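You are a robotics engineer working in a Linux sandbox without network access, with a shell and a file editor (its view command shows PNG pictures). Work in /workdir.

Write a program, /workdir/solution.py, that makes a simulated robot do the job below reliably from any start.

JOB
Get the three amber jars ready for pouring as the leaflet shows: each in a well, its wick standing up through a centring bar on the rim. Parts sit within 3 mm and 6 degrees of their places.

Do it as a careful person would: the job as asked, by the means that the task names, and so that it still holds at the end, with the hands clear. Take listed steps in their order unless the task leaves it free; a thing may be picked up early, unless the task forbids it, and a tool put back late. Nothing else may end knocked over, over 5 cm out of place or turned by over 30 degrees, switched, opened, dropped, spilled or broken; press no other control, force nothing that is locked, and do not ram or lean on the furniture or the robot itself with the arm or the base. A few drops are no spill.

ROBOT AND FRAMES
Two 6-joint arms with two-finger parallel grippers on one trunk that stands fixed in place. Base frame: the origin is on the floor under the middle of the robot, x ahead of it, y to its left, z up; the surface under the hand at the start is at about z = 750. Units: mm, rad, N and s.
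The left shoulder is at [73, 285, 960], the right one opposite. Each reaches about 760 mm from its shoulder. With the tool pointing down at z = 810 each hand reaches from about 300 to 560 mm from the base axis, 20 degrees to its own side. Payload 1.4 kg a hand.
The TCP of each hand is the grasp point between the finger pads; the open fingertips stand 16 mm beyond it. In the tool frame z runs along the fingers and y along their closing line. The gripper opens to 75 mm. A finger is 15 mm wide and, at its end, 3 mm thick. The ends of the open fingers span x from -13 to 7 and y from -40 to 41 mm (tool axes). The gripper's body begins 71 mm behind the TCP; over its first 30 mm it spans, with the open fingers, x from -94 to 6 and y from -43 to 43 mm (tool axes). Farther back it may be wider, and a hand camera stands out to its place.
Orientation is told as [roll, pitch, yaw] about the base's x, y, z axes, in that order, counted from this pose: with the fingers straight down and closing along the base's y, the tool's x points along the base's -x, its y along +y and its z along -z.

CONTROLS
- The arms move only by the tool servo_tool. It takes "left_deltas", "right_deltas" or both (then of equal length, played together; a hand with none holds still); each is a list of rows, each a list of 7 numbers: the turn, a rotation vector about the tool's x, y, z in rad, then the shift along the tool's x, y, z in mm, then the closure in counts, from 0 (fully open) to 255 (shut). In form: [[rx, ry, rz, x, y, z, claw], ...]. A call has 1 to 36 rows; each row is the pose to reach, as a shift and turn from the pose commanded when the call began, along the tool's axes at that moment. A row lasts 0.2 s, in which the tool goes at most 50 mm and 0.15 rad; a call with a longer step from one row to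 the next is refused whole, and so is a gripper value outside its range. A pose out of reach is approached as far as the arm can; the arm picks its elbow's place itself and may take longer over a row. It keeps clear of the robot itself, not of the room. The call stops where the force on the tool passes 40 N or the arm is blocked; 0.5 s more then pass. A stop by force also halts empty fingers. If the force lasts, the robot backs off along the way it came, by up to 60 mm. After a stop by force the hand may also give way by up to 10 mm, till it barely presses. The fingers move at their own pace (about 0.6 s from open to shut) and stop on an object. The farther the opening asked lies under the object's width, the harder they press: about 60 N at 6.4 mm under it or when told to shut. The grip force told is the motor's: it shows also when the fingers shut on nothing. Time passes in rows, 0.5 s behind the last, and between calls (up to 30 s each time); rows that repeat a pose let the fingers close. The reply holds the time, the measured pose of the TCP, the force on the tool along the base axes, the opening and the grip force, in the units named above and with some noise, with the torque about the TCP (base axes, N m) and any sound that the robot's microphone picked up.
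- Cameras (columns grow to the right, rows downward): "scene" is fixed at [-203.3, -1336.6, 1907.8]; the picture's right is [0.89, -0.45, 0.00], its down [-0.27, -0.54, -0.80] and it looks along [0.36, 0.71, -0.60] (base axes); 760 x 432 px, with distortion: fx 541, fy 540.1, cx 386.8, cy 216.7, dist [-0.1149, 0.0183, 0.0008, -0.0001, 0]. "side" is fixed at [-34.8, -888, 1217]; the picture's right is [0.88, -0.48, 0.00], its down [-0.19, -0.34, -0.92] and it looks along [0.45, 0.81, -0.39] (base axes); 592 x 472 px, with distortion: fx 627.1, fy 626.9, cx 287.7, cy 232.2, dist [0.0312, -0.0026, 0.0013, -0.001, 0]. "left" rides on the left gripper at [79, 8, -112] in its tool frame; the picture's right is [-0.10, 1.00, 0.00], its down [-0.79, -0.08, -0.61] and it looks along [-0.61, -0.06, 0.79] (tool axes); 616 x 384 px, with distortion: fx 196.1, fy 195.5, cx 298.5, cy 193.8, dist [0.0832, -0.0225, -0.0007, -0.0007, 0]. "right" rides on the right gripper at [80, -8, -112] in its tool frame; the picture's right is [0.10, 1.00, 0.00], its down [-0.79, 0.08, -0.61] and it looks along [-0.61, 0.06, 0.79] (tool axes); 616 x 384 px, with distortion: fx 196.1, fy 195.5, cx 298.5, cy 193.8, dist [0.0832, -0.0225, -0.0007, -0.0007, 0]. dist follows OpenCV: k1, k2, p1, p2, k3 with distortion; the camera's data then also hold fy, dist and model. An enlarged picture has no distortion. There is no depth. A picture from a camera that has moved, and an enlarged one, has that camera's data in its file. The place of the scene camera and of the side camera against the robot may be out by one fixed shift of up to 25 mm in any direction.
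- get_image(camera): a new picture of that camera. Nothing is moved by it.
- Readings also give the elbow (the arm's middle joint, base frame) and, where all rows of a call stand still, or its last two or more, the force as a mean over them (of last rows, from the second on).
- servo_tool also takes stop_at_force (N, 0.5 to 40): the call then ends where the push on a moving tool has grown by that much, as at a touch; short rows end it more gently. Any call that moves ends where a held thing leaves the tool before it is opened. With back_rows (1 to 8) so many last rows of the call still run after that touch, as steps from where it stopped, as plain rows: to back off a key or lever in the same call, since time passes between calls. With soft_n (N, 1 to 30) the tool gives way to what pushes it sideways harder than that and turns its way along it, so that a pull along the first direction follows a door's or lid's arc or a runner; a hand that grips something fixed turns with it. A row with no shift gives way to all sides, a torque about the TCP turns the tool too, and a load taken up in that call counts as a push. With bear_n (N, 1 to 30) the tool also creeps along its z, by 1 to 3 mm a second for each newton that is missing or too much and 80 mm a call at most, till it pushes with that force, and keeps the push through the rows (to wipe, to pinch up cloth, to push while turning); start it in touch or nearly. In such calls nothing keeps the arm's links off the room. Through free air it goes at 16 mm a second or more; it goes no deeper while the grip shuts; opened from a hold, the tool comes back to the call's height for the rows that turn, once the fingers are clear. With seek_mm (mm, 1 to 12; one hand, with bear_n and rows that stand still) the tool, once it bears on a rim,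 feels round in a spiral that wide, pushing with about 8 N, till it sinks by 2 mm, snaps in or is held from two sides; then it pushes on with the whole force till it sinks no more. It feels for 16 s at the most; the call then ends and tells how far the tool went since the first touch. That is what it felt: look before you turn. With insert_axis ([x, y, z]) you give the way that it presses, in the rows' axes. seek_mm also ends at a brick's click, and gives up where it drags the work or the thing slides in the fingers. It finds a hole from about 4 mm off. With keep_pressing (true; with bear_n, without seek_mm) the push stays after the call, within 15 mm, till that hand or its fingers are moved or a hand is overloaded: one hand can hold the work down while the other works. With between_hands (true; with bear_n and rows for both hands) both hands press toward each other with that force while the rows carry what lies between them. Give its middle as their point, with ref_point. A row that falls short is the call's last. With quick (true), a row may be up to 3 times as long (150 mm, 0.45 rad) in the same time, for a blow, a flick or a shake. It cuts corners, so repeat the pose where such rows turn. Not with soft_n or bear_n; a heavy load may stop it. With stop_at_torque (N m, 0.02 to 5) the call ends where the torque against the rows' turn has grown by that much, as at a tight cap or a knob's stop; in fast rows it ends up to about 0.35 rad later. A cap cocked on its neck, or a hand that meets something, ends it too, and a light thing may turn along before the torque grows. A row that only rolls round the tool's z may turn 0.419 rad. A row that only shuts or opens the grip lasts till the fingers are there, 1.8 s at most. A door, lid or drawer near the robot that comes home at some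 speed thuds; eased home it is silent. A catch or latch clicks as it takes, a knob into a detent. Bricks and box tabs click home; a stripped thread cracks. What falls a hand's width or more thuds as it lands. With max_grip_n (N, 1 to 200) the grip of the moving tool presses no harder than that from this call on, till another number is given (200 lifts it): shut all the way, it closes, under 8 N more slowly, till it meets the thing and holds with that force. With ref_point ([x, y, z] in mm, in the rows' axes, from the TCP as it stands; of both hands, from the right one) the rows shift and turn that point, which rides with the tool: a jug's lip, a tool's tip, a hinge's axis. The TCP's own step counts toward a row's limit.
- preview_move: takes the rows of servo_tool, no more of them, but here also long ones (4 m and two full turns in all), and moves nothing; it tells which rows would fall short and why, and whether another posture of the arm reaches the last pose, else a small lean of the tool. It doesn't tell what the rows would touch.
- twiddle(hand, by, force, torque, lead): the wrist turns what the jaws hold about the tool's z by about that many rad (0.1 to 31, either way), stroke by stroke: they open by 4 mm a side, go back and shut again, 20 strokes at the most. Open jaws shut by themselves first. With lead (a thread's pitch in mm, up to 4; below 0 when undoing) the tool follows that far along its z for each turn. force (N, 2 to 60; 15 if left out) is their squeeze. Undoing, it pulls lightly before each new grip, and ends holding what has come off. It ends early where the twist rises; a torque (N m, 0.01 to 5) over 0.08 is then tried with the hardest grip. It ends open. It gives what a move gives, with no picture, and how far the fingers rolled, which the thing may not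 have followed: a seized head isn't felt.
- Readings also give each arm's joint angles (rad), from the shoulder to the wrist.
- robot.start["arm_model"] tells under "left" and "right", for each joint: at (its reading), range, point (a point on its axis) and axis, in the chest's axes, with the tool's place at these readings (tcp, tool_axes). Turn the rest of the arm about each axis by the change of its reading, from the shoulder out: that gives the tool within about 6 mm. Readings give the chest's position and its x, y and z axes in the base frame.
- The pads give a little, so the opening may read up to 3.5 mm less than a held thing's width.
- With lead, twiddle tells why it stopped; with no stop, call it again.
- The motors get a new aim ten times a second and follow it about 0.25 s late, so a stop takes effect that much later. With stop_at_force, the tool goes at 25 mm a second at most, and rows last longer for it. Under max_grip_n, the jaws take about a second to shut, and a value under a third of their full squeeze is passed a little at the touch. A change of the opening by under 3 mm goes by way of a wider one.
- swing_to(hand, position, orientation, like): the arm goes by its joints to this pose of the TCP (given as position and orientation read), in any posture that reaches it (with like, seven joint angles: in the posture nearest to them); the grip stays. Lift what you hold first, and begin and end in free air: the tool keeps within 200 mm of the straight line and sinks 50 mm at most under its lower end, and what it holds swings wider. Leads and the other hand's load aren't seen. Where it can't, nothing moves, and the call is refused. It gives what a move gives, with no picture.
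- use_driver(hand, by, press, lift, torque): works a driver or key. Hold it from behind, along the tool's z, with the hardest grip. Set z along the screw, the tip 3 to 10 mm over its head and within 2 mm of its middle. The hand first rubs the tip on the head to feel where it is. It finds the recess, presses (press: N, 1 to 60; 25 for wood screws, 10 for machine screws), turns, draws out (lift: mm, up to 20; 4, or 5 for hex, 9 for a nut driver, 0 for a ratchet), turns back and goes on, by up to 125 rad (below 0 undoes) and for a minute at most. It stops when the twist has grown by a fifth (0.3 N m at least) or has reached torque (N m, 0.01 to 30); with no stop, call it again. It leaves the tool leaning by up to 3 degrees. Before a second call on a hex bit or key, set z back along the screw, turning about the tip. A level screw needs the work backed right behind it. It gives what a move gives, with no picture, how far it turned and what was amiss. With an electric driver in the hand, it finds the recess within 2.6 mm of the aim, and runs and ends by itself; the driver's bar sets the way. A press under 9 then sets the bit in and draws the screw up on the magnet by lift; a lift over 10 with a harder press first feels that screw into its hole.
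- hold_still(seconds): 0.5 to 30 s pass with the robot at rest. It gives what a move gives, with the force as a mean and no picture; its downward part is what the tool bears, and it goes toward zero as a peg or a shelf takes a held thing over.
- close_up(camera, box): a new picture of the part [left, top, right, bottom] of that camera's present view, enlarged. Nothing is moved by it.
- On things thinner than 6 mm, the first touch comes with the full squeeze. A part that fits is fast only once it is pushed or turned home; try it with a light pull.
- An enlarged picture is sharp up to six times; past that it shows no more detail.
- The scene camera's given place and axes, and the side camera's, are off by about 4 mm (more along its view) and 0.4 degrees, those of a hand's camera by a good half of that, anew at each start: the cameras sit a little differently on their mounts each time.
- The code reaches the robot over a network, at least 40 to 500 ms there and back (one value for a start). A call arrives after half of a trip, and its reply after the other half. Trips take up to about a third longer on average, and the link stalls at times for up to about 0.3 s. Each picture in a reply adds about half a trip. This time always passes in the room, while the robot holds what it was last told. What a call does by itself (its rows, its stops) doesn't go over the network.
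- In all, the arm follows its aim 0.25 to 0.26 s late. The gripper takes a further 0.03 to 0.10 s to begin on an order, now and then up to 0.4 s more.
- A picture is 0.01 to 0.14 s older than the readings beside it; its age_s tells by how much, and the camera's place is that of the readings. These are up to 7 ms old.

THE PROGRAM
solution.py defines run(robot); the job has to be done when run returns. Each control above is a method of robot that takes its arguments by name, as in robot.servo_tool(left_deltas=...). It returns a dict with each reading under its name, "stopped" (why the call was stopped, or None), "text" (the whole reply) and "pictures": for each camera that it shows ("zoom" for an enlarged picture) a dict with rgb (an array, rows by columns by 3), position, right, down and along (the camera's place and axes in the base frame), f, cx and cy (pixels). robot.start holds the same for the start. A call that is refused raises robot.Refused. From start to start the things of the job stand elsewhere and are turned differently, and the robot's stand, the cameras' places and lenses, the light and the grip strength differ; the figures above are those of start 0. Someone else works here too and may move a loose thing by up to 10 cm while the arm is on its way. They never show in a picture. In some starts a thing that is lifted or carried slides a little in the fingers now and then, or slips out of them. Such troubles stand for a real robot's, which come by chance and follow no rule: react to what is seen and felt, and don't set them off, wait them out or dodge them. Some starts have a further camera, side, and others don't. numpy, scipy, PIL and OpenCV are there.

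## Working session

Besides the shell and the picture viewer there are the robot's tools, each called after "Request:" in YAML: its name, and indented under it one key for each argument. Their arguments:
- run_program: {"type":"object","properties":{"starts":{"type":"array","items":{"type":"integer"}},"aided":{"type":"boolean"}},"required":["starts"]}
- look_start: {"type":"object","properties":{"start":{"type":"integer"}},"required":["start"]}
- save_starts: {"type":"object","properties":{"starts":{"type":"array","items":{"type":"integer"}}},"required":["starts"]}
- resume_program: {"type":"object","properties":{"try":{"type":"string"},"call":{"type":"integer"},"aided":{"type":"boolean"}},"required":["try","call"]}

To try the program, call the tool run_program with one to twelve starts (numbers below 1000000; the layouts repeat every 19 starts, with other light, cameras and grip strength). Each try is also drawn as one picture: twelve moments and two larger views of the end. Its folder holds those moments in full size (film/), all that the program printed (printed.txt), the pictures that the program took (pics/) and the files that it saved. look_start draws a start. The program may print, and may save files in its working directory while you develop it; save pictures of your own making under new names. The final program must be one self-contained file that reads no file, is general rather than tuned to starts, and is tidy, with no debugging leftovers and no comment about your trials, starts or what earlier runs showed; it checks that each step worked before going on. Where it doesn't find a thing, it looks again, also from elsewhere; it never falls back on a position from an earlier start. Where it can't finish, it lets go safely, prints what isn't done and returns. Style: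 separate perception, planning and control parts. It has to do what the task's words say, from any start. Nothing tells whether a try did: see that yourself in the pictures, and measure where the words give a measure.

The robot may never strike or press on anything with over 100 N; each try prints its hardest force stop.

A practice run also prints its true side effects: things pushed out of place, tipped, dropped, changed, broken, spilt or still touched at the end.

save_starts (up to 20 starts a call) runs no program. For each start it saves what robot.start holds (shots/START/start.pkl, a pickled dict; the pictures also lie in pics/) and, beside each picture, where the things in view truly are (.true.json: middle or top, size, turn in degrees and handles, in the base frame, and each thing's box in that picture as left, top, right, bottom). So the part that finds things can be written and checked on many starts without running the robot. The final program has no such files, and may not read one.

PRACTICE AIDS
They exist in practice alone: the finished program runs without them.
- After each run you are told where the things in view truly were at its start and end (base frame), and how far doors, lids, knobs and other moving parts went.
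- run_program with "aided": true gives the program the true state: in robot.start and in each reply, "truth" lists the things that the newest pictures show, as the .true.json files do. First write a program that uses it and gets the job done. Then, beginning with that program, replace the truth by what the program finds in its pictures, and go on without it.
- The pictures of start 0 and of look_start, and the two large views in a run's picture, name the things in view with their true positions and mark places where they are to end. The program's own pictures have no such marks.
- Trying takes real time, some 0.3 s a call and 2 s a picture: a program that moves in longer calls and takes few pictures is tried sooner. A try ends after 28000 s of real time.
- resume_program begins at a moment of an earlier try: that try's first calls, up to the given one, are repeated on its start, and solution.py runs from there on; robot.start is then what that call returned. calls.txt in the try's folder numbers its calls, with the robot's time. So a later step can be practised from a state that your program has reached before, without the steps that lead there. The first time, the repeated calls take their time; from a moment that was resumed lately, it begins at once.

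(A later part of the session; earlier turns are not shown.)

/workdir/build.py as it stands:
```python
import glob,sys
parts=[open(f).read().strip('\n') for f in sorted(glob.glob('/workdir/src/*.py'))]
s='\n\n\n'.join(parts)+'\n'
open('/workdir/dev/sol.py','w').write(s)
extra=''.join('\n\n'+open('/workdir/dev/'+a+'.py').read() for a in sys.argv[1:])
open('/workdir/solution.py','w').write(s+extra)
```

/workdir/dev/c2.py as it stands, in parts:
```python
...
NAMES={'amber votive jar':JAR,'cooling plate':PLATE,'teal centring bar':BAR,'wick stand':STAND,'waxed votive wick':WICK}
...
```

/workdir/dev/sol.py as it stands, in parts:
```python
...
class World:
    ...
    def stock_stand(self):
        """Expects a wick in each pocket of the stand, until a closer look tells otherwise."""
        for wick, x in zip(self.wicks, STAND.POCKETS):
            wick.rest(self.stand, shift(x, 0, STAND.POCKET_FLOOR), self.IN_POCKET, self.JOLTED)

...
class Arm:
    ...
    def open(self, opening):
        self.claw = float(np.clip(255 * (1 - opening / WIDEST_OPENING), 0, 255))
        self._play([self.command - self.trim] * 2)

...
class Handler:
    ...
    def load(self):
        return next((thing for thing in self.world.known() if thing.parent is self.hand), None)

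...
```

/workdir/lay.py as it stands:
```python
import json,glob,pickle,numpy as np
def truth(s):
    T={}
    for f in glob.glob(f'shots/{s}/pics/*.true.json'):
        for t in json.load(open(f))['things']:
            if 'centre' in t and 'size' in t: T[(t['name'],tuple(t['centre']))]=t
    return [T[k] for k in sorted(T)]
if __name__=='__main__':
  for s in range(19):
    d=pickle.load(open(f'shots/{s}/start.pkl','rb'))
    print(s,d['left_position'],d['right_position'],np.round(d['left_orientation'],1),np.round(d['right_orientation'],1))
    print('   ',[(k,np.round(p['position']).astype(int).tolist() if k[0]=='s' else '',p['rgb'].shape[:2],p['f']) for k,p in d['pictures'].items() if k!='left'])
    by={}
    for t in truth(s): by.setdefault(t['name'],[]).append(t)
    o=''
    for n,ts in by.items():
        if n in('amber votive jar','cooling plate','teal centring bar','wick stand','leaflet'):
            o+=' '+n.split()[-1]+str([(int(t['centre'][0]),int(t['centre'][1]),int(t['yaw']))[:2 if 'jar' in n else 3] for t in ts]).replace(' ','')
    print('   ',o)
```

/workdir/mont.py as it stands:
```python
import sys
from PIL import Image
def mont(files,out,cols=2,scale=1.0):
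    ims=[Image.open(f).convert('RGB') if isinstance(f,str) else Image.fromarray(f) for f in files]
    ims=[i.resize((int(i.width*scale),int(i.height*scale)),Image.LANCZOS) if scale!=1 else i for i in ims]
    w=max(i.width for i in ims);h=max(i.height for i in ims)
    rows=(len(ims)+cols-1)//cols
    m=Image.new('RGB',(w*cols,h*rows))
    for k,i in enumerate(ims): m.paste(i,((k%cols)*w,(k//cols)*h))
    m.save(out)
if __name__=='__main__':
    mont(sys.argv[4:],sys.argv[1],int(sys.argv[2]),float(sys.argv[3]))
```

```bash
cd /workdir && cat src/h_arm.py src/i_handler.py src/j_job.py dev/hook.py dev/p1.py dev/c2.py
```

```text
# ======================================================================================
# Control: one arm with its gripper and camera
# ======================================================================================


class Trouble(Exception):
    """A step has not worked out."""


class Arm:
    """Drives a soft arm, whose joints stick until the command is a dead band away from them."""

    DEAD_BAND = np.array([4.7, 14.0, 9.0, 8.0, 7.3, 7.3]) * 1e-3
    DRAG = np.array([3.3, 12.0, 6.0, 4.0, 6.5, 4.5]) * 1e-3
    ROCKING = np.repeat(np.linspace(1.4, 0.4, 10) * (-1) ** np.arange(1, 11), 2)
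    MOST_ROWS = 36

    def __init__(self, robot, world, side):
        self.robot, self.world, self.side = robot, world, side
        self.hand = world.hands[side]
        self.forward = self.hand.kinematics.forward
        self.command = self.hand.joints
        self.command_known = False
        self.trim = np.zeros(6)
        self.claw = 0.0

    def swing(self, joints):
        """Goes through free air to an absolute pose, which makes the command known."""
        tool = self.forward(joints)
        angles = Rotation.from_matrix((tool @ FINGERS_DOWN)[:3, :3]).as_euler("xyz")
        reply = self.robot.swing_to(hand=self.side, position=tool[:3, 3].tolist(),
                                    orientation=angles.tolist(),
                                    like=np.insert(joints, 2, 0.0).tolist())
        self.command_known = True
        self._take_in(reply, joints)

    def travel(self, waypoints):
        corners = [self.hand.joints] + list(waypoints)
        path = [start + share * (end - start) for start, end in zip(corners, corners[1:])
                for share in self._shares(self.forward(np.linspace(start, end, 8)), 22.0)]
        self._play(self._led(path) + [path[-1]])

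    def slide(self, tool, pace=6.0):
        """Moves the true tool in a straight line; pace is the most mm in a row."""
        path = self._line(tool, pace)
        self._play(self._led(path) + [path[-1]])

    def settle(self, tool):
        """Moves there and rocks the command ever less, which leaves the joints on their marks."""
        path = self._line(tool, 12.0)
        mark = path[-1]
        self._play(self._led(path) + [mark + k * self.DEAD_BAND for k in self.ROCKING] + [mark])
        self.trim = np.clip(self.trim + 0.3 * (mark - self.hand.joints), -0.006, 0.006)

    def open(self, opening):
        self.claw = float(np.clip(255 * (1 - opening / WIDEST_OPENING), 0, 255))
        self._play([self.command - self.trim] * 2)

    def shut(self, force):
        self.claw = 255.0
        self._play([self.command - self.trim] * 4, max_grip_n=force)

    def look(self, box=None):
        if box is None:
            picture = self.robot.get_image(camera=self.side)["pictures"][self.side]
        else:
            picture = self.robot.close_up(camera=self.side, box=box)["pictures"]["zoom"]
        return self.world.view(self.side, picture)

    def look_at(self, points):
        """A close-up that takes in some points of the base frame."""
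        lens = self.robot.start["pictures"][self.side]
        whole = np.array(np.shape(lens["rgb"])[1::-1])
        seen = carry(invert(self.hand.camera.pose), points)
        pixels = lens["f"] * seen[:, :2] / np.maximum(seen[:, 2:], 1) + [lens["cx"], lens["cy"]]
        low, high = np.clip([pixels.min(axis=0) - 8, pixels.max(axis=0) + 8], 0, whole)
        size = whole * np.clip(np.max((high - low) / whole), 0.36, 0.6)
        corner = np.clip((low + high - size) / 2, 0, whole - size)
        return self.look([int(value) for value in (*corner, *(corner + size))])

    @staticmethod
    def _shares(tools, pace):
        """Shares of a move, one for each row, that start and end it gently."""
        steps = np.array([to_step(step) for step in invert(tools[:-1]) @ tools[1:]])
        longest = np.max(np.linalg.norm(steps.reshape(-1, 2, 3), axis=2) * [1, 270])
        share = np.linspace(0, 1, 2 + int(1.25 * longest * len(steps) / pace))[1:]
        return (share + 3 * share ** 2 - 2 * share ** 3) / 2

    def _line(self, tool, pace):
        start = self.hand.links_at(self.hand.joints)[2]
        step = to_step(invert(start) @ tool)
        return [self.hand.joints_for(start @ to_pose(share * step))
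                for share in self._shares(np.array([start, tool]), pace)]

    def _led(self, path):
        """Commands that run ahead of a path by the drag of each joint that has to move."""
        commands, sense, turning_point = [], np.zeros(6), self.hand.joints
        for joints in path:
            moving = (np.abs(joints - turning_point) > 0.001) | (sense * (joints - turning_point) > 0)
            sense = np.where(moving, np.sign(joints - turning_point), sense)
            turning_point = np.where(moving, joints, turning_point)
            commands.append(joints + sense * self.DRAG)
        return commands + commands[-1:] * 2

    def _play(self, commands, **options):
        for first in range(0, len(commands), self.MOST_ROWS):
            batch = np.array(commands[first:first + self.MOST_ROWS]) + self.trim
            steps = map(to_step, invert(self.forward(self.command)) @ self.forward(batch))
            rows = [[*step[3:].tolist(), *step[:3].tolist(), self.claw] for step in steps]
            self._take_in(self.robot.servo_tool(**{self.side + "_deltas": rows}, **options), batch[-1])

    def _take_in(self, reply, command):
        self.hand.feel(reply)
        self.command = command
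        if reply["stopped"] or "short by" in reply["text"]:
            self.command, self.command_known = self.hand.joints + self.trim, False
            raise Trouble(f"the {self.side} arm stopped: {reply['stopped'] or 'out of reach'}")
# ======================================================================================
# Control: picking and placing
# ======================================================================================

# Heights over the goal for the look, the aim and the release; level tolerance; opening to let go.
Landing = namedtuple("Landing", "hover gate release tolerance opening")
LANDINGS = {JAR: Landing(50.0, 20.0, 0.0, 1.5, 70.0),
            WICK: Landing(75.0, 7.0, 0.5, 1.3, 30.0),
            BAR: Landing(80.0, 38.0, 0.5, 1.3, 30.0)}


class Handler:
    """Picks and places with one arm, checking each step with its camera and its readings."""

    GRASP_ERROR = np.array([0.7, 0.3, 0.7, 0.5 * DEG, 1.5 * DEG, 0.7 * DEG])
    SLIP = np.array([3.0, 0.5, 3.0, 1.5 * DEG, 9.0 * DEG, 2.0 * DEG])
    RELEASE_ERROR = spreads(1.5, 0.3, 0.3, 1.5)
    MISPLACED = spreads(4.0, 4.0, 5.0, 5.0)
    PICK_GATE = 6.0

    def __init__(self, robot, world, side):
        self.world, self.side = world, side
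        self.arm = Arm(robot, world, side)
        self.hand = world.hands[side]

    @property
    def load(self):
        return next((thing for thing in self.world.known() if thing.parent is self.hand), None)

    def go(self, joints):
        self.arm.travel(Room(self.world, self.side).route(joints, self.load))

    def pick(self, thing, pick):
        grip = GRIPS[thing.shape]
        self.arm.open(pick.opening)
        self.go(self.hand.joints_for(shift(z=Planner.PICK_RISE) @ thing.pose @ pick.grasp))
        planned = [(other, other.pose) for other in self.world.known()]
        self.world.explore(self.arm.look())
        if thing.status != LOST and not self._watch(thing.corners())[thing]:
            thing.status = LOST
        if thing.status == LOST or self._moved(planned):
            raise Trouble(f"things at the {thing.shape.name} are not as they were")

        def aim():
            return shift(z=self.PICK_GATE) @ thing.pose @ pick.grasp

        self.arm.slide(shift(z=Planner.PICK_RISE / 2) @ aim())
        if self._align(aim, thing, 1.0)[thing] is False:
            raise Trouble(f"the {thing.shape.name} is not between the fingers")
        self.arm.slide(thing.pose @ pick.grasp, pace=3.0)
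        self.arm.shut(grip.force)
        if not self._holds(thing):
            raise Trouble(f"the fingers have missed the {thing.shape.name}")
        rise = 30.0 if thing.parent in (None, self.world.stand) else LANDINGS[thing.shape].hover
        thing.hold(self.hand, self._squared(thing), PAD, self.GRASP_ERROR, self.SLIP)
        self.arm.slide(shift(z=rise) @ self.hand.pose)
        self._check_load(thing, thing.corners())

    def place(self, thing, parent, local, spin):
        """Sets the held thing down at a pose in its new parent's frame, or on the table."""
        landing = LANDINGS[thing.shape]

        def goal():
            return (parent.pose @ local if parent else local) @ spin

        def over(height):
            return shift(z=height) @ goal() @ invert(thing.local)

        def gate():
            return shift(*self._wick_offset(thing, goal())) @ over(landing.gate)

        self.go(self.hand.joints_for(over(landing.hover)))
        planned = [(other, other.pose) for other in self.world.known()]
        self.world.explore(self.arm.look())
        if self._moved(planned):
            raise Trouble(f"things at the place for the {thing.shape.name} are not as they were")
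        self._check_load(thing, np.vstack([thing.corners(), carry(goal(), thing.shape.corners())]))
        self.arm.slide(shift(z=landing.hover - landing.gate - 10) @ gate())
        for _ in range(3):
            self._align(gate, thing, 0.7)
            self.arm.slide(over(landing.release), pace=3.0)
            self._check_load(thing, thing.corners())
            miss = (thing.pose - goal())[:3, 3]
            if np.hypot(*miss[:2]) < landing.tolerance and miss[2] < landing.release + 1.5:
                break
        self.arm.open(landing.opening)
        thing.rest(parent, local, self.RELEASE_ERROR, self.MISPLACED)
        self.arm.slide(shift(z=Planner.PICK_RISE) @ self.hand.pose)
        return self._watch(thing.corners())[thing]

    def _watch(self, points):
        return self.world.watch(self.arm.look_at(points))

    def _align(self, aim, thing, tolerance):
        """Settles on an aim that each new picture refines; tells what the last picture showed."""
        for _ in range(3):
            self.arm.settle(aim())
            seen = self._watch(thing.corners())
            miss = (aim() - self.hand.pose)[:3, 3]
            if np.hypot(*miss[:2]) < tolerance:
                break
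            tolerance *= 1.4
        return seen

    def _holds(self, thing):
        width = GRIPS[thing.shape].width
        return max(width - 4.0, 0.5) < self.hand.opening < width + 3.0

    def _check_load(self, thing, points):
        if not self._holds(thing):
            raise Trouble(f"the {thing.shape.name} has left the fingers")
        self._watch(points)

    @staticmethod
    def _moved(planned):
        return any(thing.status == LOST or apart(thing.pose, pose) > 20 for thing, pose in planned)

    def _squared(self, thing):
        """A thing's pose in the hand once the fingers have centred it and turned it square."""
        point = shift(z=GRIPS[thing.shape].height)
        pose = invert(self.hand.pose) @ thing.pose @ point
        axis = unit(pose[:3, 2] * [1, 0, 1])
        pose[:3] = np.c_[np.cross(Y, axis), Y, axis, pose[:3, 3] * [1, 0, 1]]
        return pose @ invert(point)

    def _wick_offset(self, thing, goal):
        """How far from a bar's goal the tip of the wick is that has to pass through it."""
        for wick in self.world.wicks if thing.shape is BAR else []:
            if wick.status == PLACED and apart(wick.pose, goal) < JAR.MOUTH:
                return (wick.pose @ shift(z=WICK.HEIGHT) - goal)[:2, 3]
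        return np.zeros(2)
# ======================================================================================
# Control: the job
# ======================================================================================


class Job:
    VIEWPOINTS = [(35, 260, 250, 12), (30, 390, 240, 25), (-3, 390, 240, 25)]
    PARKING = {"left": (-5, 240, 240, 0), "right": (-22, 240, 240, 0)}

    def __init__(self, robot):
        self.world = World(robot.start)
        self.handlers = {side: Handler(robot, self.world, side) for side in SIDES}
        self.placed = {shape: [None] * 3 for shape in (JAR, WICK, BAR)}

    def posture(self, side, inward, reach, height, lean):
        kinematics = self.world.hands[side].kinematics
        return kinematics.inverse(shift(*kinematics.base[:2], TABLE_Z + height)
                                  @ turn("z", kinematics.sign * inward * DEG) @ shift(x=reach)
                                  @ turn("y", -lean * DEG) @ FINGERS_DOWN)

    def park(self, side):
        joints = self.posture(side, *self.PARKING[side])
        if np.abs(self.world.hands[side].joints - joints).max() > 0.05:
            self.handlers[side].go(joints)

    def goal(self, shape, index):
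        if shape is JAR:
            return self.world.plate, shift(PLATE.WELLS[index], 0, PLATE.WELL_FLOOR)
        if shape is WICK:
            return self.placed[JAR][index], shift(z=JAR.FLOOR)
        return self.placed[JAR][index], shift(z=JAR.HEIGHT - BAR.ARCH) @ turn("z", np.pi / 2)

    def run(self):
        world = self.world
        for side in SIDES[::-1]:
            self.handlers[side].arm.swing(self.posture(side, *self.PARKING[side]))
        for side, handler in self.handlers.items():
            world.calibrate(handler.arm.look([150, 100, 450, 287]))
            for viewpoint in self.VIEWPOINTS + [self.PARKING[side]]:
                handler.arm.travel([self.posture(side, *viewpoint)])
                world.explore(handler.arm.look())
        world.stock_stand()
        for shape, things in ((JAR, world.jars), (WICK, world.wicks), (BAR, world.bars))[:STAGES]:
            for _ in range(3):
                free = [i for i in range(3) if self.placed[shape][i] is None]
                goals = [self.goal(shape, i) for i in free]
                thing, k, pick = Planner(world).assign([t for t in things if t.status == LOOSE], [p.pose @ l for p, l in goals])
                self.park(SIDES[pick.side == "left"])
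                handler = self.handlers[pick.side]
                handler.pick(thing, pick)
                parent, local = goals[k]
                spin = Planner(world).place(thing, parent.pose @ local)
                handler.place(thing, parent, local, spin)
                thing.status = PLACED
                self.placed[shape][free[k]] = thing
        for side in SIDES:
            self.park(side)


STAGES = 1


def run(robot):
    Job(robot).run()
# ---- debugging hooks (development only) ----
import pickle,traceback,os,time
np.set_printoptions(suppress=True,linewidth=200,precision=1)
_N={'amber votive jar':JAR,'cooling plate':PLATE,'teal centring bar':BAR,'wick stand':STAND,'waxed votive wick':WICK}
class _D: txt=[];calls=[];truth=[];t=0;npic=0;im=None;world=None;fits=[];out='.';line=''
def _log(*a):
    _flush();_D.txt.append('%3d %5.0f '%(len(_D.calls),_D.t)+' '.join(str(x) for x in a))
def _flush():
    if _D.line: _D.txt.append('%3d       '%len(_D.calls)+_D.line);_D.line=''
    if _D.im is not None: cv2.imwrite(_D.out+'/ov%03d.jpg'%_D.npic,_D.im[...,::-1],[1,92]);_D.im=None
def _v(a): return '('+','.join('%.1f'%x for x in a)+')'
class _Rec:
    def __init__(s,r): s.r=r;s.start=r.start;s.Refused=r.Refused
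    def __getattr__(s,n):
        def f(**k):
            _flush()
            try: r=getattr(s.r,n)(**k)
            except s.Refused as e: _D.calls.append((n,k,str(e)));_log('REFUSED',n,e);raise
            q=dict(r)
            if q.get('pictures'): q['pictures']={c:dict(p,rgb=cv2.imencode('.png',np.asarray(p['rgb']))[1]) for c,p in q['pictures'].items()};_D.truth=r.get('truth',[])
            _D.calls.append((n,k,q));_D.t=r.get('t',_D.t)
            ex=[l for l in r['text'].split('\n') if not l.startswith(('t:','left_','right_','chest','left joints','right joints','taken')) and 'times; it has' not in l]
            if ex or r['stopped']: _log('REPLY',n,r['stopped'],ex)
            return r
        return f
def _name(t): return t.shape.name.split()[-1]+(str([x for x in _D.world.things if x.shape is t.shape].index(t)) if t.shape in(JAR,WICK,BAR) else '')
def _truth(t):
    c=t.corners().mean(0);T=[u for u in _D.truth if _N.get(u['name']) is t.shape and 'centre' in u]
    if not T: return ''
    u=min(T,key=lambda u:np.linalg.norm(c-u['centre']));return 'est%s true%s tilt %s z%s yaw %s'%(_v(c),u['centre'],u.get('tilt'),u.get('foot_top_z'),u.get('yaw'))
def _wrap(cls,name):
    def deco(g):
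        f=getattr(cls,name);setattr(cls,name,lambda *a,**k:g(f,*a,**k))
    return deco
@_wrap(World,'view')
def _(f,w,side,p):
    v=f(w,side,p);_flush();_D.world=w;_D.npic+=1;_D.im=np.clip(v.rgb,0,255).astype(np.uint8);_D.line='  pic%d f%d'%(_D.npic,v.focal);return v
@_wrap(EdgeFitter,'fit')
def _(f,s):
    r=f(s);_D.fits.append((s,r));return r
@_wrap(World,'track')
def _(f,w,v,t):
    _D.fits=[];h=w.hands[v.camera];before=invert(h.pose)@t.pose;r=f(w,v,t);F=[(s,x) for s,x in _D.fits if x]
    if F:
        s,x=max(F,key=lambda a:a[1].support);d=np.linalg.norm((invert(h.pose)@t.pose-before)[:3,3])
        _D.line+=' %s%s:%s'%(_name(t),{True:'',False:'!',None:'?'}[r],'/'.join('%d'%(100*x.support) for _,x in F))+('~%.1f'%d if d>1 else '')
        if _D.im is not None:
            for u in s._contour(x.step)[1]: cv2.circle(_D.im,(round(u[0]),round(u[1])),0,{True:(255,0,255),False:(255,0,0),None:(255,255,0)}[r],-1)
    return r
for _n in('settle','slide'):
    @_wrap(Arm,_n)
    def _(f,a,tool,*x,_n=_n,**k):
        d0=(tool-a.hand.pose)[:3,3];f(a,tool,*x,**k);_log('   ',_n,_v(d0),'miss',_v((a.hand.pose-tool)[:3,3]),'q',(1e3*(a.hand.joints-a.hand.joints_for(tool))).round().astype(int))
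@_wrap(Arm,'shut')
def _(f,a,*x): f(a,*x);_log('    shut',a.hand.opening)
@_wrap(Handler,'pick')
def _(f,h,t,p):
    _log('PICK',_name(t),h.side,_v(t.pose[:3,3]),'tilt %.0f'%(tilt(t.pose)/DEG),'cost %.1f lean %.0f'%(p.cost,180-tilt(p.grasp)/DEG),'q',h.hand.joints_for(t.pose@p.grasp),'open %.0f'%p.opening)
    r=f(h,t,p);_log('  held',_v(to_step(p.grasp@t.local)[:3]),_truth(t));return r
@_wrap(Handler,'place')
def _(f,h,t,par,loc,*a):
    _log('PLACE',_name(t),'on',_name(par) if par else 'table',_v(loc[:3,3]));r=f(h,t,par,loc,*a)
    _log('  PLACED',_name(t),r,_v(to_step(invert(loc)@t.local)*[1,1,1,57,57,57]),_truth(t));return r
@_wrap(Trouble,'__init__')
def _(f,e,*a): f(e,*a);_log('TROUBLE',*a)
_run=run
def run(robot):
    t0=time.process_time()
    try: _run(_Rec(robot))
    except BaseException: _log('CRASH',traceback.format_exc());print(traceback.format_exc()[-600:])
    finally:
        _log('END cpu %.0f pictures %d'%(time.process_time()-t0,_D.npic));open(_D.out+'/log.txt','w').write('\n'.join(_D.txt)+'\n')
        if _D.out=='.': pickle.dump((robot.start,_D.calls),open('log.pkl','wb'))
from c2 import *
import os
for s in map(int,sys.argv[1:] or range(19)):
    if not os.path.exists(f'/tmp/w{s}.pkl'): pickle.dump(survey(s)[0],open(f'/tmp/w{s}.pkl','wb'))
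    w=pickle.load(open(f'/tmp/w{s}.pkl','rb'));w.stock_stand();t0=time.time();o=''
    for shape,things,z,rot in((JAR,w.jars,10,0),(WICK,w.wicks,16,0),(BAR,w.bars,63,np.pi/2)):
        goals=[w.plate.pose@shift(x,0,z)@turn('z',rot) for x in PLATE.WELLS];o+=' |'
        for _ in range(5):
            if not goals: break
            P=Planner(w);r=P.assign([t for t in things if t.status==LOOSE],goals)
            if r is None: o+=' NONE';break
            t,k,p=r;h=w.hands[p.side];keep=h.pose;h.pose=t.pose@p.grasp
            class H: hand=h
            t.hold(h,Handler._squared(H,t),PAD,np.zeros(6),np.zeros(6));h.pose=keep;P=Planner(w);sp=P.place(t,goals[k])
            o+=' %s%d'%(p.side[0],round(180-tilt(p.grasp)/DEG))+('s%d'%round((p.opening-44)/25/DEG) if shape is BAR and p.opening>44 else '')+':%.1f'%p.cost
            if sp is None:
                g=P.stopover(t,goals[k]);o+='>via%s'%g[:2,3].astype(int);t.rest(None,g,np.zeros(6),np.zeros(6))
            else:
                o+='>%.1f'%P.rooms[p.side].strain((goals[k]@sp@invert(t.local))[None],GRIPS[shape].width+4,80)[0];t.rest(None,goals.pop(k),np.zeros(6),np.zeros(6));t.status=PLACED
    print(s,o,'%.0fs'%(time.time()-t0))
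from sol import *
import pickle,glob,sys,time
sys.path.append('..');from mont import mont
np.set_printoptions(suppress=True,linewidth=180,precision=1)
NAMES={'amber votive jar':JAR,'cooling plate':PLATE,'teal centring bar':BAR,'wick stand':STAND,'waxed votive wick':WICK}
def truths(L):
    T={}
    for l in L:
        for t in l['r'].get('truth',[]):
            if t['name'] in NAMES: T[(t['name'],tuple(t['centre']))]=t
    return list(T.values())
def draw(w,v):
    im=v.rgb.astype(np.uint8).copy();cam=w.hands[v.camera].camera.pose
    for t in w.known():
        P=invert(cam)@t.pose
        for u in v.project(carry(P,t.shape.edges(invert(P)[:3,3]).points)): cv2.circle(im,(round(u[0]),round(u[1])),0,(255,0,255),-1)
    return im
def load(s): return pickle.load(open(glob.glob(f'../runs/00[89]_start{s}/log.pkl')[0],'rb'))
def survey(s,ims=None):
    L=load(s);w=World(L[0]['r']);hist=''
    for l in L[1:]:
        if l['kind']=='move': w.hands[l['h']].feel(l['r'])
        elif l['tag']=='fingers': w.calibrate(w.view(l['c'],l['r']['pictures']['zoom']))
        elif l['tag']=='survey':
            v=w.view(l['c'],l['r']['pictures'][l['c']]);w.explore(v);hist+='%x'%len(w.known())
            if ims is not None: ims.append(draw(w,v)[:280])
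    return w,L,hist
if __name__=='__main__':
  of=World._fit;sup=[]
  def f(self,v,fr,sh):
    r=of(self,v,fr,sh)
    if r and sh.name!='fingers': sup.append((sh.name,r.support,min([np.hypot(*((fr.pose@to_pose(r.step))[:2,3]-t['centre'][:2])) for t in T if NAMES[t['name']] is sh]+[999])))
    return r
  World._fit=f
  for s in map(int,sys.argv[1:] or range(19)):
    t0=time.time();ims=[];T=truths(load(s));w,L,hist=survey(s,ims);o=''
    for t in w.known():
        e=[t.pose[:2,3]-u['centre'][:2] for u in T if NAMES[u['name']] is t.shape];o+=' '+t.shape.name.split()[-1][0]+(str(min(e,key=np.linalg.norm).round().astype(int).tolist()).replace(' ','') if e else '?')
    print(s,hist,o,'%.0fs'%(time.time()-t0))
  mont(ims,'../pics/a.png',3,1)
  for n in {a for a,_,_ in sup}: print(n,'true',np.percentile([100*b for a,b,c in sup if a==n and (c<40 or c==999)],[0,5,20,50]),'false',sorted(round(b,2) for a,b,c in sup if a==n and 40<c<999))
```

```bash
cd /workdir && python - <<'E'
s=open('dev/p1.py').read()
s=s.replace("'rb'));w.stock_stand()","'rb'))\n    for t in w.things: t.shape={x.name:x for x in NAMES.values()}[t.shape.name]\n    w.stock_stand()")
open('dev/p1.py','w').write(s)
E
python build.py hook && cd dev && time timeout 550 python p1.py
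```

```text
0  | l20:0.8>0.4 r20:0.9>0.4 l25:0.8>0.6 | r20:0.7>0.6 r15:0.7>0.6 r10:0.8>0.6 | r15:0.8>1.0 r20:1.1>1.0 l25:1.0>1.2 11s
1  | l25:0.8>0.4 l30:0.9>0.7 l45:1.3>0.9 | r20:0.7>0.5 r25:0.7>0.6 r35:0.9>0.6 | l25:0.9>1.2 r15:1.1>1.0 NONE 10s
2  | l25:0.8>0.4 l15:0.8>0.5 r25:0.9>0.5 | r20:0.7>0.5 r15:0.7>0.5 r15:0.7>0.5 | r15:0.8>1.2 r10:1.5>1.1 r5:1.8>1.0 11s
3  | r25:0.9>0.4 l30:0.9>0.5 r30:1.1>0.6 | r20:0.7>0.5 r20:0.7>0.6 r30:0.8>0.6 | r15:1.0>1.0 r25:1.2>1.0 r45s30:3.4>1.4 9s
4  | l25:0.8>0.5 r25:0.9>0.5 l15:0.9>0.5 | r20:0.7>0.6 r25:0.7>0.6 r30:0.8>0.6 | r15:0.8>1.0 r20:0.8>1.1 l40s15:3.5>1.3 11s
5  | l20:0.8>0.4 l25:0.8>0.6 r40:1.4>0.5 | r20:0.7>0.5 r20:0.7>0.5 r25:0.7>0.6 | l20:0.9>1.2 r15:1.2>1.1 r10:1.4>1.0 10s
6  | l15:0.9>0.4 l25:0.9>0.6 l35:1.0>0.7 | r20:0.7>0.5 r25:0.7>0.5 r30:0.8>0.6 | r20:0.9>1.1 r30:1.2>1.3 r10:1.7>1.1 10s
7  | l20:0.8>0.4 l20:0.8>0.5 l25:0.8>0.6 | r20:0.7>0.5 r20:0.7>0.5 r15:0.7>0.5 | r5:1.2>1.1 r15:1.2>1.2 l10s15:1.8>1.2 12s
8  | l15:0.8>0.4 l20:0.8>0.5 l10:0.9>0.5 | l30:0.9>0.5 l30:0.9>0.6 l35:1.0>0.5 | l10:0.8>1.3 l5:1.2>1.2 r50s15:6.8>via[480  99] l15:1.4>1.5 11s
9  | l20:0.8>0.4 l40:1.2>0.5 r45:1.7>0.7 | r20:0.7>0.6 r25:0.7>0.6 r30:0.8>0.6 | r15:0.8>1.0 r20:1.0>1.1 l40:1.3>1.3 10s
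10  | l20:0.8>0.4 r25:0.9>0.4 l25:0.8>0.6 | r20:0.7>0.5 r20:0.7>0.5 r15:0.7>0.5 | r10:0.9>1.1 r15:0.9>1.2 r20:1.2>1.0 11s
11  | l20:0.8>0.4 l25:0.8>0.6 l35:1.0>0.8 | r25:0.7>0.5 r25:0.8>0.6 r35:1.0>0.6 | r15:1.0>1.1 r20:0.9>1.2 l20:1.2>1.1 10s
12  | l25:0.8>0.5 r35:1.0>0.5 l45:1.4>0.9 | r30:0.8>0.6 r35:0.9>0.7 l45:1.2>0.5 | r30:1.2>1.1 r40s30:2.8>1.3 r10:1.2>via[402  21] l25:1.9>1.3 10s
13  | l20:0.8>0.4 l25:0.8>0.6 r35:1.1>0.5 | r20:0.7>0.5 r25:0.7>0.5 r30:0.8>0.6 | r15:0.8>1.1 r10:1.2>1.0 r45s45:3.8>1.5 10s
14  | l15:0.8>0.5 r25:0.9>0.4 l30:0.9>0.6 | r20:0.7>0.5 r20:0.7>0.6 r30:0.8>0.6 | r20:0.8>1.1 r10:1.6>1.0 r35:1.9>1.4 10s
15  | l15:0.8>0.5 l25:0.8>0.6 r35:1.2>0.5 | r20:0.7>0.5 r25:0.8>0.6 r35:1.0>0.6 | r10:1.4>1.1 r15:1.4>1.2 r25:1.9>1.6 10s
16  | l30:0.9>0.5 r35:1.0>0.5 l35:1.0>0.8 | r35:0.9>0.6 r40:1.0>0.7 l50:1.6>0.5 | r40s15:2.6>1.2 r50s15:2.7>1.5 r15:0.8>via[402  21] l30:2.1>1.2 10s
17  | l25:0.8>0.4 l25:0.8>0.6 r30:0.9>0.5 | r20:0.7>0.5 r25:0.7>0.5 r30:0.8>0.6 | r15:1.3>1.1 r30:1.5>1.3 r10:1.8>1.0 9s
18  | l25:0.8>0.5 r30:1.0>0.5 l35:1.0>0.4 | r20:0.7>0.5 r25:0.7>0.5 r30:0.8>0.6 | r15:1.0>1.2 r10:1.3>1.1 r25:1.0>1.5 10s
real	6m35.740s
user	6m19.233s
sys	0m4.368s
```

View /workdir/start0/pics/000_side.png

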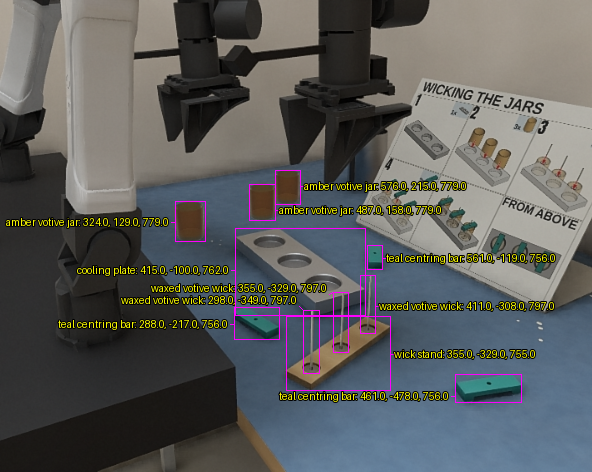

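Request:
run_program:
  starts: [0]
  aided: true

```text
start 0: the program ran to its end; ended at 177 s after 76 calls; force stops 0; side effects: none; picture: runs/010_start0/film.png
truly, at the start (base frame, mm): amber votive jar middle [487.0, 158.0, 779.0], turned 60.0 degrees; waxed votive wick middle [298.0, -349.0, 797.0], turned -70.0 degrees; teal centring bar middle [288.0, -217.0, 756.0], turned 103.0 degrees; amber votive jar middle [324.0, 129.0, 779.0], turned 97.0 degrees; waxed votive wick middle [355.0, -329.0, 797.0], turned -70.0 degrees; teal centring bar middle [561.0, -119.0, 756.0], turned 56.0 degrees; amber votive jar middle [576.0, 215.0, 779.0], turned -39.0 degrees; waxed votive wick middle [411.0, -308.0, 797.0], turned -70.0 degrees; teal centring bar middle [461.0, -478.0, 756.0], turned -15.0 degrees; wick stand middle [355.0, -329.0, 755.0], turned -70.0 degrees; cooling plate middle [415.0, -100.0, 762.0], turned -90.0 degrees
truly, at the end (base frame, mm): amber votive jar middle [415.0, -12.0, 791.0], turned 37.0 degrees; waxed votive wick middle [298.0, -349.0, 797.0], turned -70.0 degrees; teal centring bar middle [288.0, -217.0, 756.0], turned 103.0 degrees; amber votive jar middle [260.0, 82.0, 776.0], turned 129.0 degrees; waxed votive wick middle [355.0, -329.0, 797.0], turned -70.0 degrees; teal centring bar middle [561.0, -119.0, 756.0], turned 56.0 degrees; amber votive jar middle [576.0, 215.0, 779.0], turned -39.0 degrees; waxed votive wick middle [411.0, -308.0, 797.0], turned -70.0 degrees; teal centring bar middle [461.0, -478.0, 756.0], turned -15.0 degrees; cooling plate middle [415.0, -100.0, 762.0], turned -90.0 degrees; wick stand middle [355.0, -329.0, 755.0], turned -70.0 degrees; green plastic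 wax scraper middle [150.0, -730.0, 753.0], turned -85.0 degrees; blue dried flower middle [288.0, -754.0, 756.0], turned -161.0 degrees; blue dried flower middle [260.0, -755.0, 756.0], turned -150.0 degrees; blue dried flower middle [232.0, -755.0, 756.0], turned -132.0 degrees; yellow dried flower middle [402.0, -744.0, 756.0], turned -103.0 degrees
  self._play(self._led(path) + [path[-1]])
    ~~~~~~~~~~^^^^^^^^^^^^^^^^^^^^^^^^^^^^^^
  File "solution.py", line 1208, in _play
    self._take_in(self.robot.servo_tool(**{self.side + "_deltas": rows}, **options), batch[-1])
    ~~~~~~~~~~~~~^^^^^^^^^^^^^^^^^^^^^^^^^^^^^^^^^^^^^^^^^^^^^^^^^^^^^^^^^^^^^^^^^^^^^^^^^^^^^^
  File "solution.py", line 1215, in _take_in
    raise Trouble(f"the {self.side} arm stopped: {reply['stopped'] or 'out of reach'}")
<run_path>.Trouble: the left arm stopped: stopped in row 9 (left hand): the held thing left the tool; the commanded pose is now the measured one
```

```bash
cd /workdir && python lay.py 2>/dev/null | head -4; ls runs | tail -3; cat runs/010_start0/log.txt
```

```text
0 [273.0, 7.3, 973.7] [325.8, -297.4, 1003.4] [-0. -0. -0.] [ 0. -0.  0.]
    [('scene', [-203, -1337, 1908], (432, 760), 541.0), ('right', '', (384, 616), 196.1), ('side', [-35, -888, 1217], (472, 592), 627.1)]
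     jar[(324,129),(487,158),(576,215)] plate[(415,-100,-90)] bar[(288,-217,103),(461,-478,-15),(561,-119,56)] stand[(355,-329,-70)]
1 [262.7, 82.8, 1021.7] [326.4, -220.8, 997.0] [ 0. -0. -0.] [ 0. -0.  0.]
009_start17
009_start18
010_start0
  3         pic1 f409
  5         pic2 f196 plate!:33/32 plate?:44/44 plate?:56/54
  7         pic3 f196 plate:97 plate:97 stand:96~4.1 jar2:96~3.4 jar1:92~1.9 bar2:85/85~2.5 bar1:95~1.9
  9         pic4 f196 plate:100~8.2 jar1:96~2.9 jar2:98 bar1:88~2.1
 11         pic5 f196 plate:93~6.3 jar1:100 jar2:93 bar1:77/80 jar0:93~1.3
 12         pic6 f409
 14         pic7 f196 plate:100~6.1 plate:100 stand:100 jar0:75/100~7.5 jar1:77/75~2.9 jar2:100~1.9 bar1:100~1.3 bar2:100~2.7
 16         pic8 f196 plate:100~1.7 jar0:98~1.1 jar1:89 jar2:100 bar1:100
 18         pic9 f196 plate:100~4.3 jar2:98~1.6 bar1:100 bar0:100~11.9
 20         pic10 f196 plate:100~6.0 stand:94~1.0 bar0:98 bar1:99 bar2:100~1.4
 20    45 PICK jar1 left (488.5,159.0,750.0) tilt 0 cost 0.8 lean 20 q [0.3 0.7 1.6 0.5 1.6 0.1] open 75
 23         pic11 f196 plate:90~2.5 jar1:95 jar2:97 bar1:81/82
 24         pic12 f559 jar1:96 jar2:95
 25    56     slide (-0.7,-2.9,-18.3) miss (-0.7,0.9,-0.1) q [-2  0  0  3 -1 -2]
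 26    62     settle (0.7,-0.9,-24.9) miss (-1.1,0.9,-1.2) q [-2  0  4 -1 -3 -3]
 27         pic13 f554 jar1:96 jar2:100
 28    64     slide (0.5,-0.7,-4.7) miss (0.6,-0.0,0.8) q [-1 -1 -2  1 -3 -2]
 29    66     shut 51.1
 30    69     slide (0.0,0.0,30.0) miss (-2.7,1.9,-5.7) q [-3 12  1  5 -1  0]
 31         pic14 f550 jar1:100 jar2:98~1.1
 31    69   held (-0.3,-0.0,-1.0) est(484.6,160.1,803.6) true[483.0, 159.0, 803.0] tilt 1 z[773.0, 833.0] yaw 60.0
 31    69 PLACE jar1 on plate (88.0,0.0,10.0)
 33         pic15 f196 plate:96~3.8 stand:97 jar2:100~1.2 bar0:64/81~7.3 bar1:60/73~2.8 bar2:85/95
 34         pic16 f519 plate:90 jar1:67/95
 35    76     slide (2.9,-6.3,-2.4) miss (-1.1,3.0,-4.0) q [-4  5  5  2 -1 -2]
 36    82     settle (1.1,-3.0,-16.0) miss (-1.3,3.1,-3.2) q [-3  6  2  7  1  0]
 37         pic17 f554 plate:92 jar1:94 bar1:98~2.5
 38    88     settle (1.5,-3.6,3.3) miss (-0.3,-0.1,0.8) q [ 2  2 -8 10  4  1]
 39         pic18 f554 plate:93~1.7 jar1:96 bar1:87/71
 40    93     settle (-0.1,-1.2,-0.8) miss (-1.4,0.0,-1.4) q [2 1 3 0 2 3]
 41         pic19 f554 plate:91 jar1:95 bar1:88
 42    96     slide (1.2,-0.8,-18.6) miss (0.8,-0.6,1.7) q [ 0 -2 -3  2  0 -1]
 43         pic20 f554 plate:84/84 jar1:94 bar1:98
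 44   103     settle (-0.7,0.7,18.2) miss (-2.0,1.3,-3.9) q [ 0  3  9 -4 -2  0]
 45         pic21 f554 plate:88~1.0 jar1:93 bar1:98
 46   108     settle (2.3,-1.7,4.3) miss (-2.5,0.4,-3.0) q [ 2  3  6 -1 -1  0]
 47         pic22 f554 plate:91 jar1:97 bar1:83/83
 48   114     settle (2.3,-0.9,3.0) miss (0.6,-0.3,0.3) q [ 0  0 -1 -1  0 -3]
 49         pic23 f554 plate:91 jar1:97 bar1:80/79
 50   118     slide (-0.5,0.4,-20.0) miss (0.3,-0.5,1.6) q [ 2 -2 -3  3  3 -1]
 51         pic24 f554 plate:84/84 jar1:98 bar1:100
 52   124     settle (-0.4,0.6,18.3) miss (-0.3,1.8,-1.0) q [-3  1  2  3 -2 -3]
 53         pic25 f554 plate:90~1.2 jar1:94 bar1:88
 54   130     settle (1.1,-1.2,1.3) miss (-0.4,-0.5,-0.4) q [ 2  3 -3  3  2  2]
 55         pic26 f554 plate:91 jar1:97 bar1:84/84
 56   134     slide (0.3,0.1,-19.7) miss (0.9,-0.1,2.1) q [-1 -2 -5  5  0  2]
 57         pic27 f554 plate:85/85 jar1:94 bar1:100
 59   139     slide (0.0,0.0,50.0) miss (1.5,-0.4,0.5) q [-2 -2  3 -9 -3 -2]
 60         pic28 f557 plate:94 jar1:94~1.6
 60   139   PLACED jar1 True (-1.1,-1.0,0.5,-0.1,0.2,-0.3) est(415.8,-11.9,789.4) true[415.0, -12.0, 791.0] tilt 0 z[762.0, 820.0] yaw 37.0
 60   139 PICK jar0 left (325.2,132.6,750.0) tilt 0 cost 0.9 lean 25 q [0.5 0.2 2.4 0.1 1.6 0. ] open 75
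 63         pic29 f196 plate:79/79~3.0 stand:76/90~2.5 jar0:96~3.2 jar2:86/87~2.2 bar0:89~1.9 bar1:87/89 bar2:80/94~5.9
 64         pic30 f557 jar0:90
 65   149     slide (-3.9,1.2,-23.7) miss (3.2,-0.8,2.9) q [-2 -5 -4 -4  3  3]
 66   155     settle (-3.2,0.8,-27.9) miss (1.8,-1.4,2.8) q [ 1 -7 -3  0 -1 -2]
 67         pic31 f554 plate:86/100~4.9 jar0:94~2.3
 68   161     settle (-3.0,0.6,-3.1) miss (1.7,-1.0,1.6) q [-1 -3 -3 -1 -2  0]
 69         pic32 f557 plate:90~1.4 jar0:96
 70   166     settle (-1.8,0.8,-1.5) miss (1.8,-0.8,1.4) q [ 1 -4  1 -7  4  2]
 71         pic33 f557 plate:95~1.0 jar0:96~1.0
 72   168     slide (-2.3,-0.1,-7.4) miss (-0.0,0.5,0.0) q [-1 -1  2 -1  1  1]
 73   171     shut 51.1
 74   173     slide (0.0,0.0,30.0) miss (-1.3,0.9,-1.8) q [-1  5  0  4 -1 -1]
 75         pic34 f554 plate:76/83~2.5 jar0:96
 75   173   held (0.4,-0.3,-0.4) est(324.5,130.5,807.0) true[322.0, 130.0, 807.0] tilt 0 z[778.0, 836.0] yaw 97.0
 75   173 PLACE jar0 on plate (0.0,0.0,10.0)
 76   177 REPLY servo_tool stopped in row 9 (left hand): the held thing left the tool; the commanded pose is now the measured one ['stopped in row 9 (left hand): the held thing left the tool; the commanded pose is now the measured one']
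 76   177 TROUBLE the left arm stopped: stopped in row 9 (left hand): the held thing left the tool; the commanded pose is now the measured one
 76   177 CRASH Traceback (most recent call last):
  File "solution.py", line 1485, in run
    try: _run(_Rec(robot))
         ~~~~^^^^^^^^^^^^^
  File "solution.py", line 1414, in run
    Job(robot).run()
    ~~~~~~~~~~~~~~^^
  File "solution.py", line 1403, in run
    handler.place(thing, parent, local, spin)
    ~~~~~~~~~~~~~^^^^^^^^^^^^^^^^^^^^^^^^^^^^
  File "solution.py", line 1449, in <lambda>
    f=getattr(cls,name);setattr(cls,name,lambda *a,**k:g(f,*a,**k))
                                                       ~^^^^^^^^^^
  File "solution.py", line 1478, in _
    _log('PLACE',_name(t),'on',_name(par) if par else 'table',_v(loc[:3,3]));r=f(h,t,par,loc,*a)
                                                                               ~^^^^^^^^^^^^^^^^
  File "solution.py", line 1289, in place
    self.go(self.hand.joints_for(over(landing.hover)))
    ~~~~~~~^^^^^^^^^^^^^^^^^^^^^^^^^^^^^^^^^^^^^^^^^^^
  File "solution.py", line 1248, in go
    self.arm.travel(Room(self.world, self.side).route(joints, self.load))
    ~~~~~~~~~~~~~~~^^^^^^^^^^^^^^^^^^^^^^^^^^^^^^^^^^^^^^^^^^^^^^^^^^^^^^
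  File "solution.py", line 1139, in travel
    self._play(self._led(path) + [path[-1]])
    ~~~~~~~~~~^^^^^^^^^^^^^^^^^^^^^^^^^^^^^^
  File "solution.py", line 1208, in _play
    self._take_in(self.robot.servo_tool(**{self.side + "_deltas": rows}, **options), batch[-1])
    ~~~~~~~~~~~~~^^^^^^^^^^^^^^^^^^^^^^^^^^^^^^^^^^^^^^^^^^^^^^^^^^^^^^^^^^^^^^^^^^^^^^^^^^^^^^
  File "solution.py", line 1215, in _take_in
    raise Trouble(f"the {self.side} arm stopped: {reply['stopped'] or 'out of reach'}")
<run_path>.Trouble: the left arm stopped: stopped in row 9 (left hand): the held thing left the tool; the commanded pose is now the measured one

 76   177 END cpu 27 pictures 34
```

View /workdir/runs/010_start0/film.png

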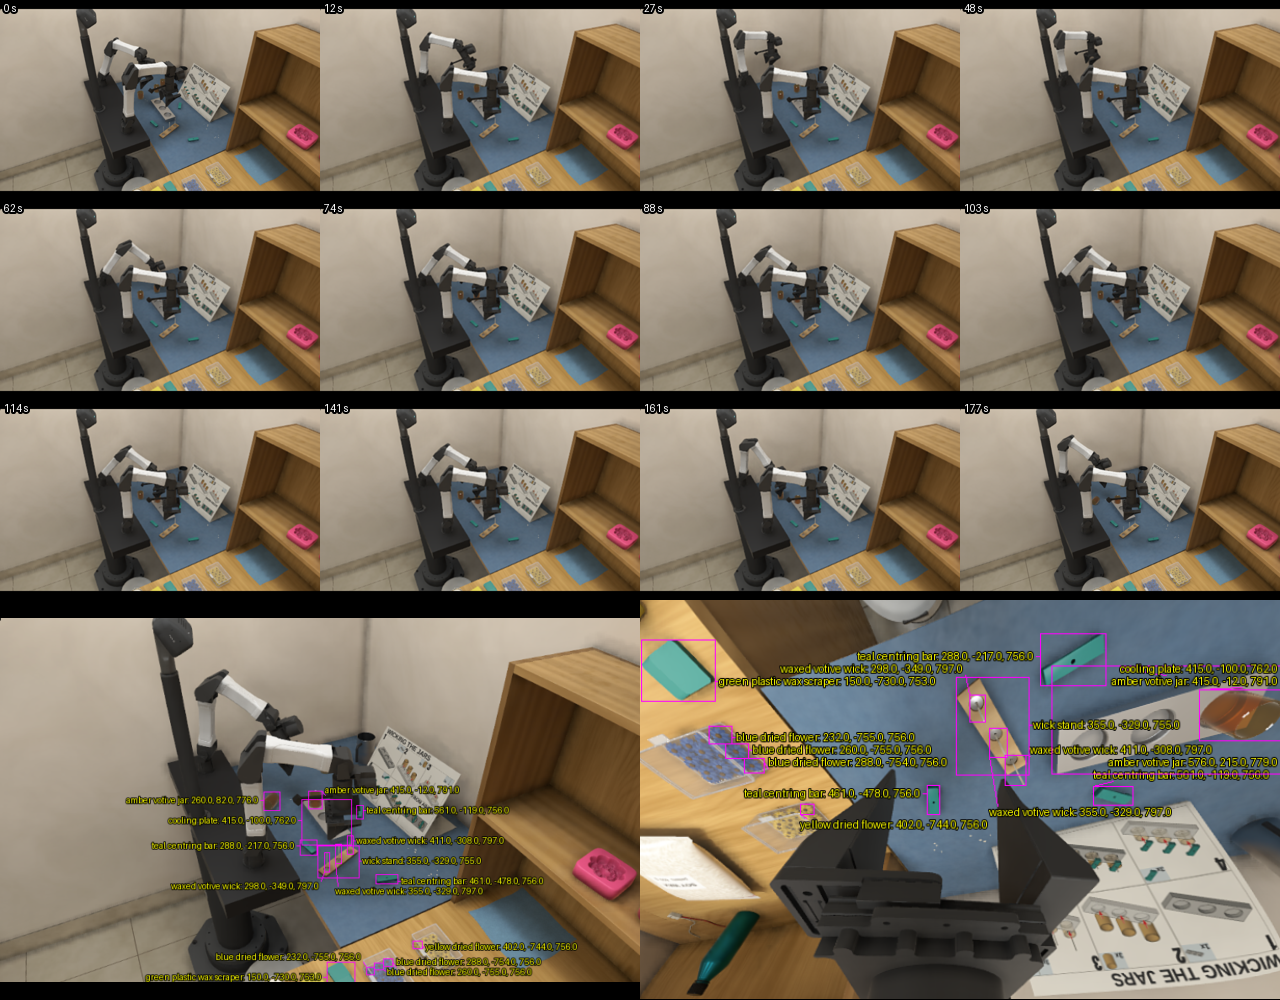

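```bash
cd /workdir && ls runs/010_start0 runs/010_start0/film; tail -5 runs/010_start0/calls.txt | cut -c1-300; python mont.py pics/a.png 3 1 runs/010_start0/ov0{13,14,19,20,33,34}.jpg; python - <<'E'
import pickle
s,c=pickle.load(open('/workdir/runs/010_start0/log.pkl','rb'))
for i in (28,29,31,72,73,75):
    n,k,r=c[i];print(i+1,n,{a:b for a,b in k.items() if 'deltas' not in a},r['left_opening'],r['left_grasp_force'],r['left_position'],r['left_contact_force'])
print(c[75][2]['text'])
import numpy as np
np.set_printoptions(suppress=True,precision=2,linewidth=200)
print(np.array(c[75][1]['left_deltas'])[:14])
E
```

```text
runs/010_start0:
calls.txt
film
film.png
log.pkl
log.txt
ov001.jpg
ov002.jpg
ov003.jpg
ov004.jpg
ov005.jpg
ov006.jpg
ov007.jpg
ov008.jpg
ov009.jpg
ov010.jpg
ov011.jpg
ov012.jpg
ov013.jpg
ov014.jpg
ov015.jpg
ov016.jpg
ov017.jpg
ov018.jpg
ov019.jpg
ov020.jpg
ov021.jpg
ov022.jpg
ov023.jpg
ov024.jpg
ov025.jpg
ov026.jpg
ov027.jpg
ov028.jpg
ov029.jpg
ov030.jpg
ov031.jpg
ov032.jpg
ov033.jpg
ov034.jpg
pics
printed.txt
solution.py

runs/010_start0/film:
00_0s.png
01_12s.png
02_27s.png
03_48s.png
04_62s.png
05_74s.png
06_88s.png
07_103s.png
08_114s.png
09_141s.png
10_161s.png
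11_177s.png
72 168.5 s servo_tool
73 170.8 s servo_tool
74 173.4 s servo_tool
75 173.5 s close_up
76 176.8 s servo_tool
29 servo_tool {'max_grip_n': 35.0} 51.1 33.4 [485.6, 160.0, 797.0] [1.0, -0.4, 1.1]
30 servo_tool {} 51.1 33.1 [482.8, 161.9, 821.4] [-0.2, -0.5, -0.7]
32 servo_tool {} 50.9 32.0 [411.4, -1.4, 851.6] [0.7, -0.9, -1.2]
73 servo_tool {'max_grip_n': 35.0} 51.1 34.2 [321.5, 132.5, 795.6] [0.2, 0.3, -0.8]
74 servo_tool {} 51.1 34.5 [320.1, 133.5, 823.8] [0.2, -0.5, -1.3]
76 servo_tool {} 15.4 0.1 [347.4, 98.2, 885.3] [2.7, -1.5, 0.2]
t: 176.8
left_position: [347.4, 98.2, 885.3]
left_orientation: [-0.024, -0.405, -0.604]
left_contact_force: [2.7, -1.5, 0.2]
left_wrist_torque: [0.0, 0.02, -0.02]
left_opening: 15.4
left_grasp_force: 0.1
left_joint angles: [0.6, 0.168, 0.0, 2.037, 0.532, 1.545, -0.003]
left_elbow: [113.0, 263.7, 1219.9]
right_position: [282.4, -390.2, 989.9]
right_orientation: [0.003, -0.003, -0.387]
right_contact_force: [-0.4, -0.1, -0.6]
right_wrist_torque: [-0.01, 0.02, 0.02]
right_opening: 74.9
right_grasp_force: 0.0
right_joint angles: [-0.387, 0.042, 0.0, 1.744, 1.353, 1.567, 0.0]
right_elbow: [89.0, -312.0, 1224.0]
left joints allow a turn about the tool's z of: [2.094, -2.094]
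chest position: [0.0, 0.1, 959.9]
chest axes: [[1.0, -0.0001, 0.0], [0.0001, 1.0, 0.0], [0.0, 0.0, 1.0]]
stopped in row 9 (left hand): the held thing left the tool; the commanded pose is now the measured one
[[   0.     -0.      0.     -7.69   -0.21  -11.69  255.  ]
 [   0.     -0.      0.    -14.45   -0.57  -26.19  255.  ]
 [   0.     -0.      0.    -20.29   -0.94  -41.45  255.  ]
 [   0.     -0.      0.    -23.74   -1.19  -52.29  255.  ]
 [   0.01    0.02    0.02  -28.84   -6.28  -45.28  255.  ]
 [   0.02    0.02    0.03  -41.06  -10.83  -43.2   255.  ]
 [   0.03    0.02    0.05  -55.14  -16.61  -40.4   255.  ]
 [   0.04    0.02    0.07  -70.49  -23.62  -36.79  255.  ]
 [   0.05    0.02    0.09  -86.51  -31.84  -32.33  255.  ]
 [   0.06    0.02    0.11 -102.63  -41.21  -27.06  255.  ]
 [   0.07    0.02    0.14 -118.31  -51.58  -21.03  255.  ]
 [   0.08    0.02    0.16 -133.1   -62.77  -14.36  255.  ]
 [   0.09    0.02    0.19 -146.61  -74.52   -7.23  255.  ]
 [   0.1     0.02    0.21 -158.56  -86.55    0.18  255.  ]]
```

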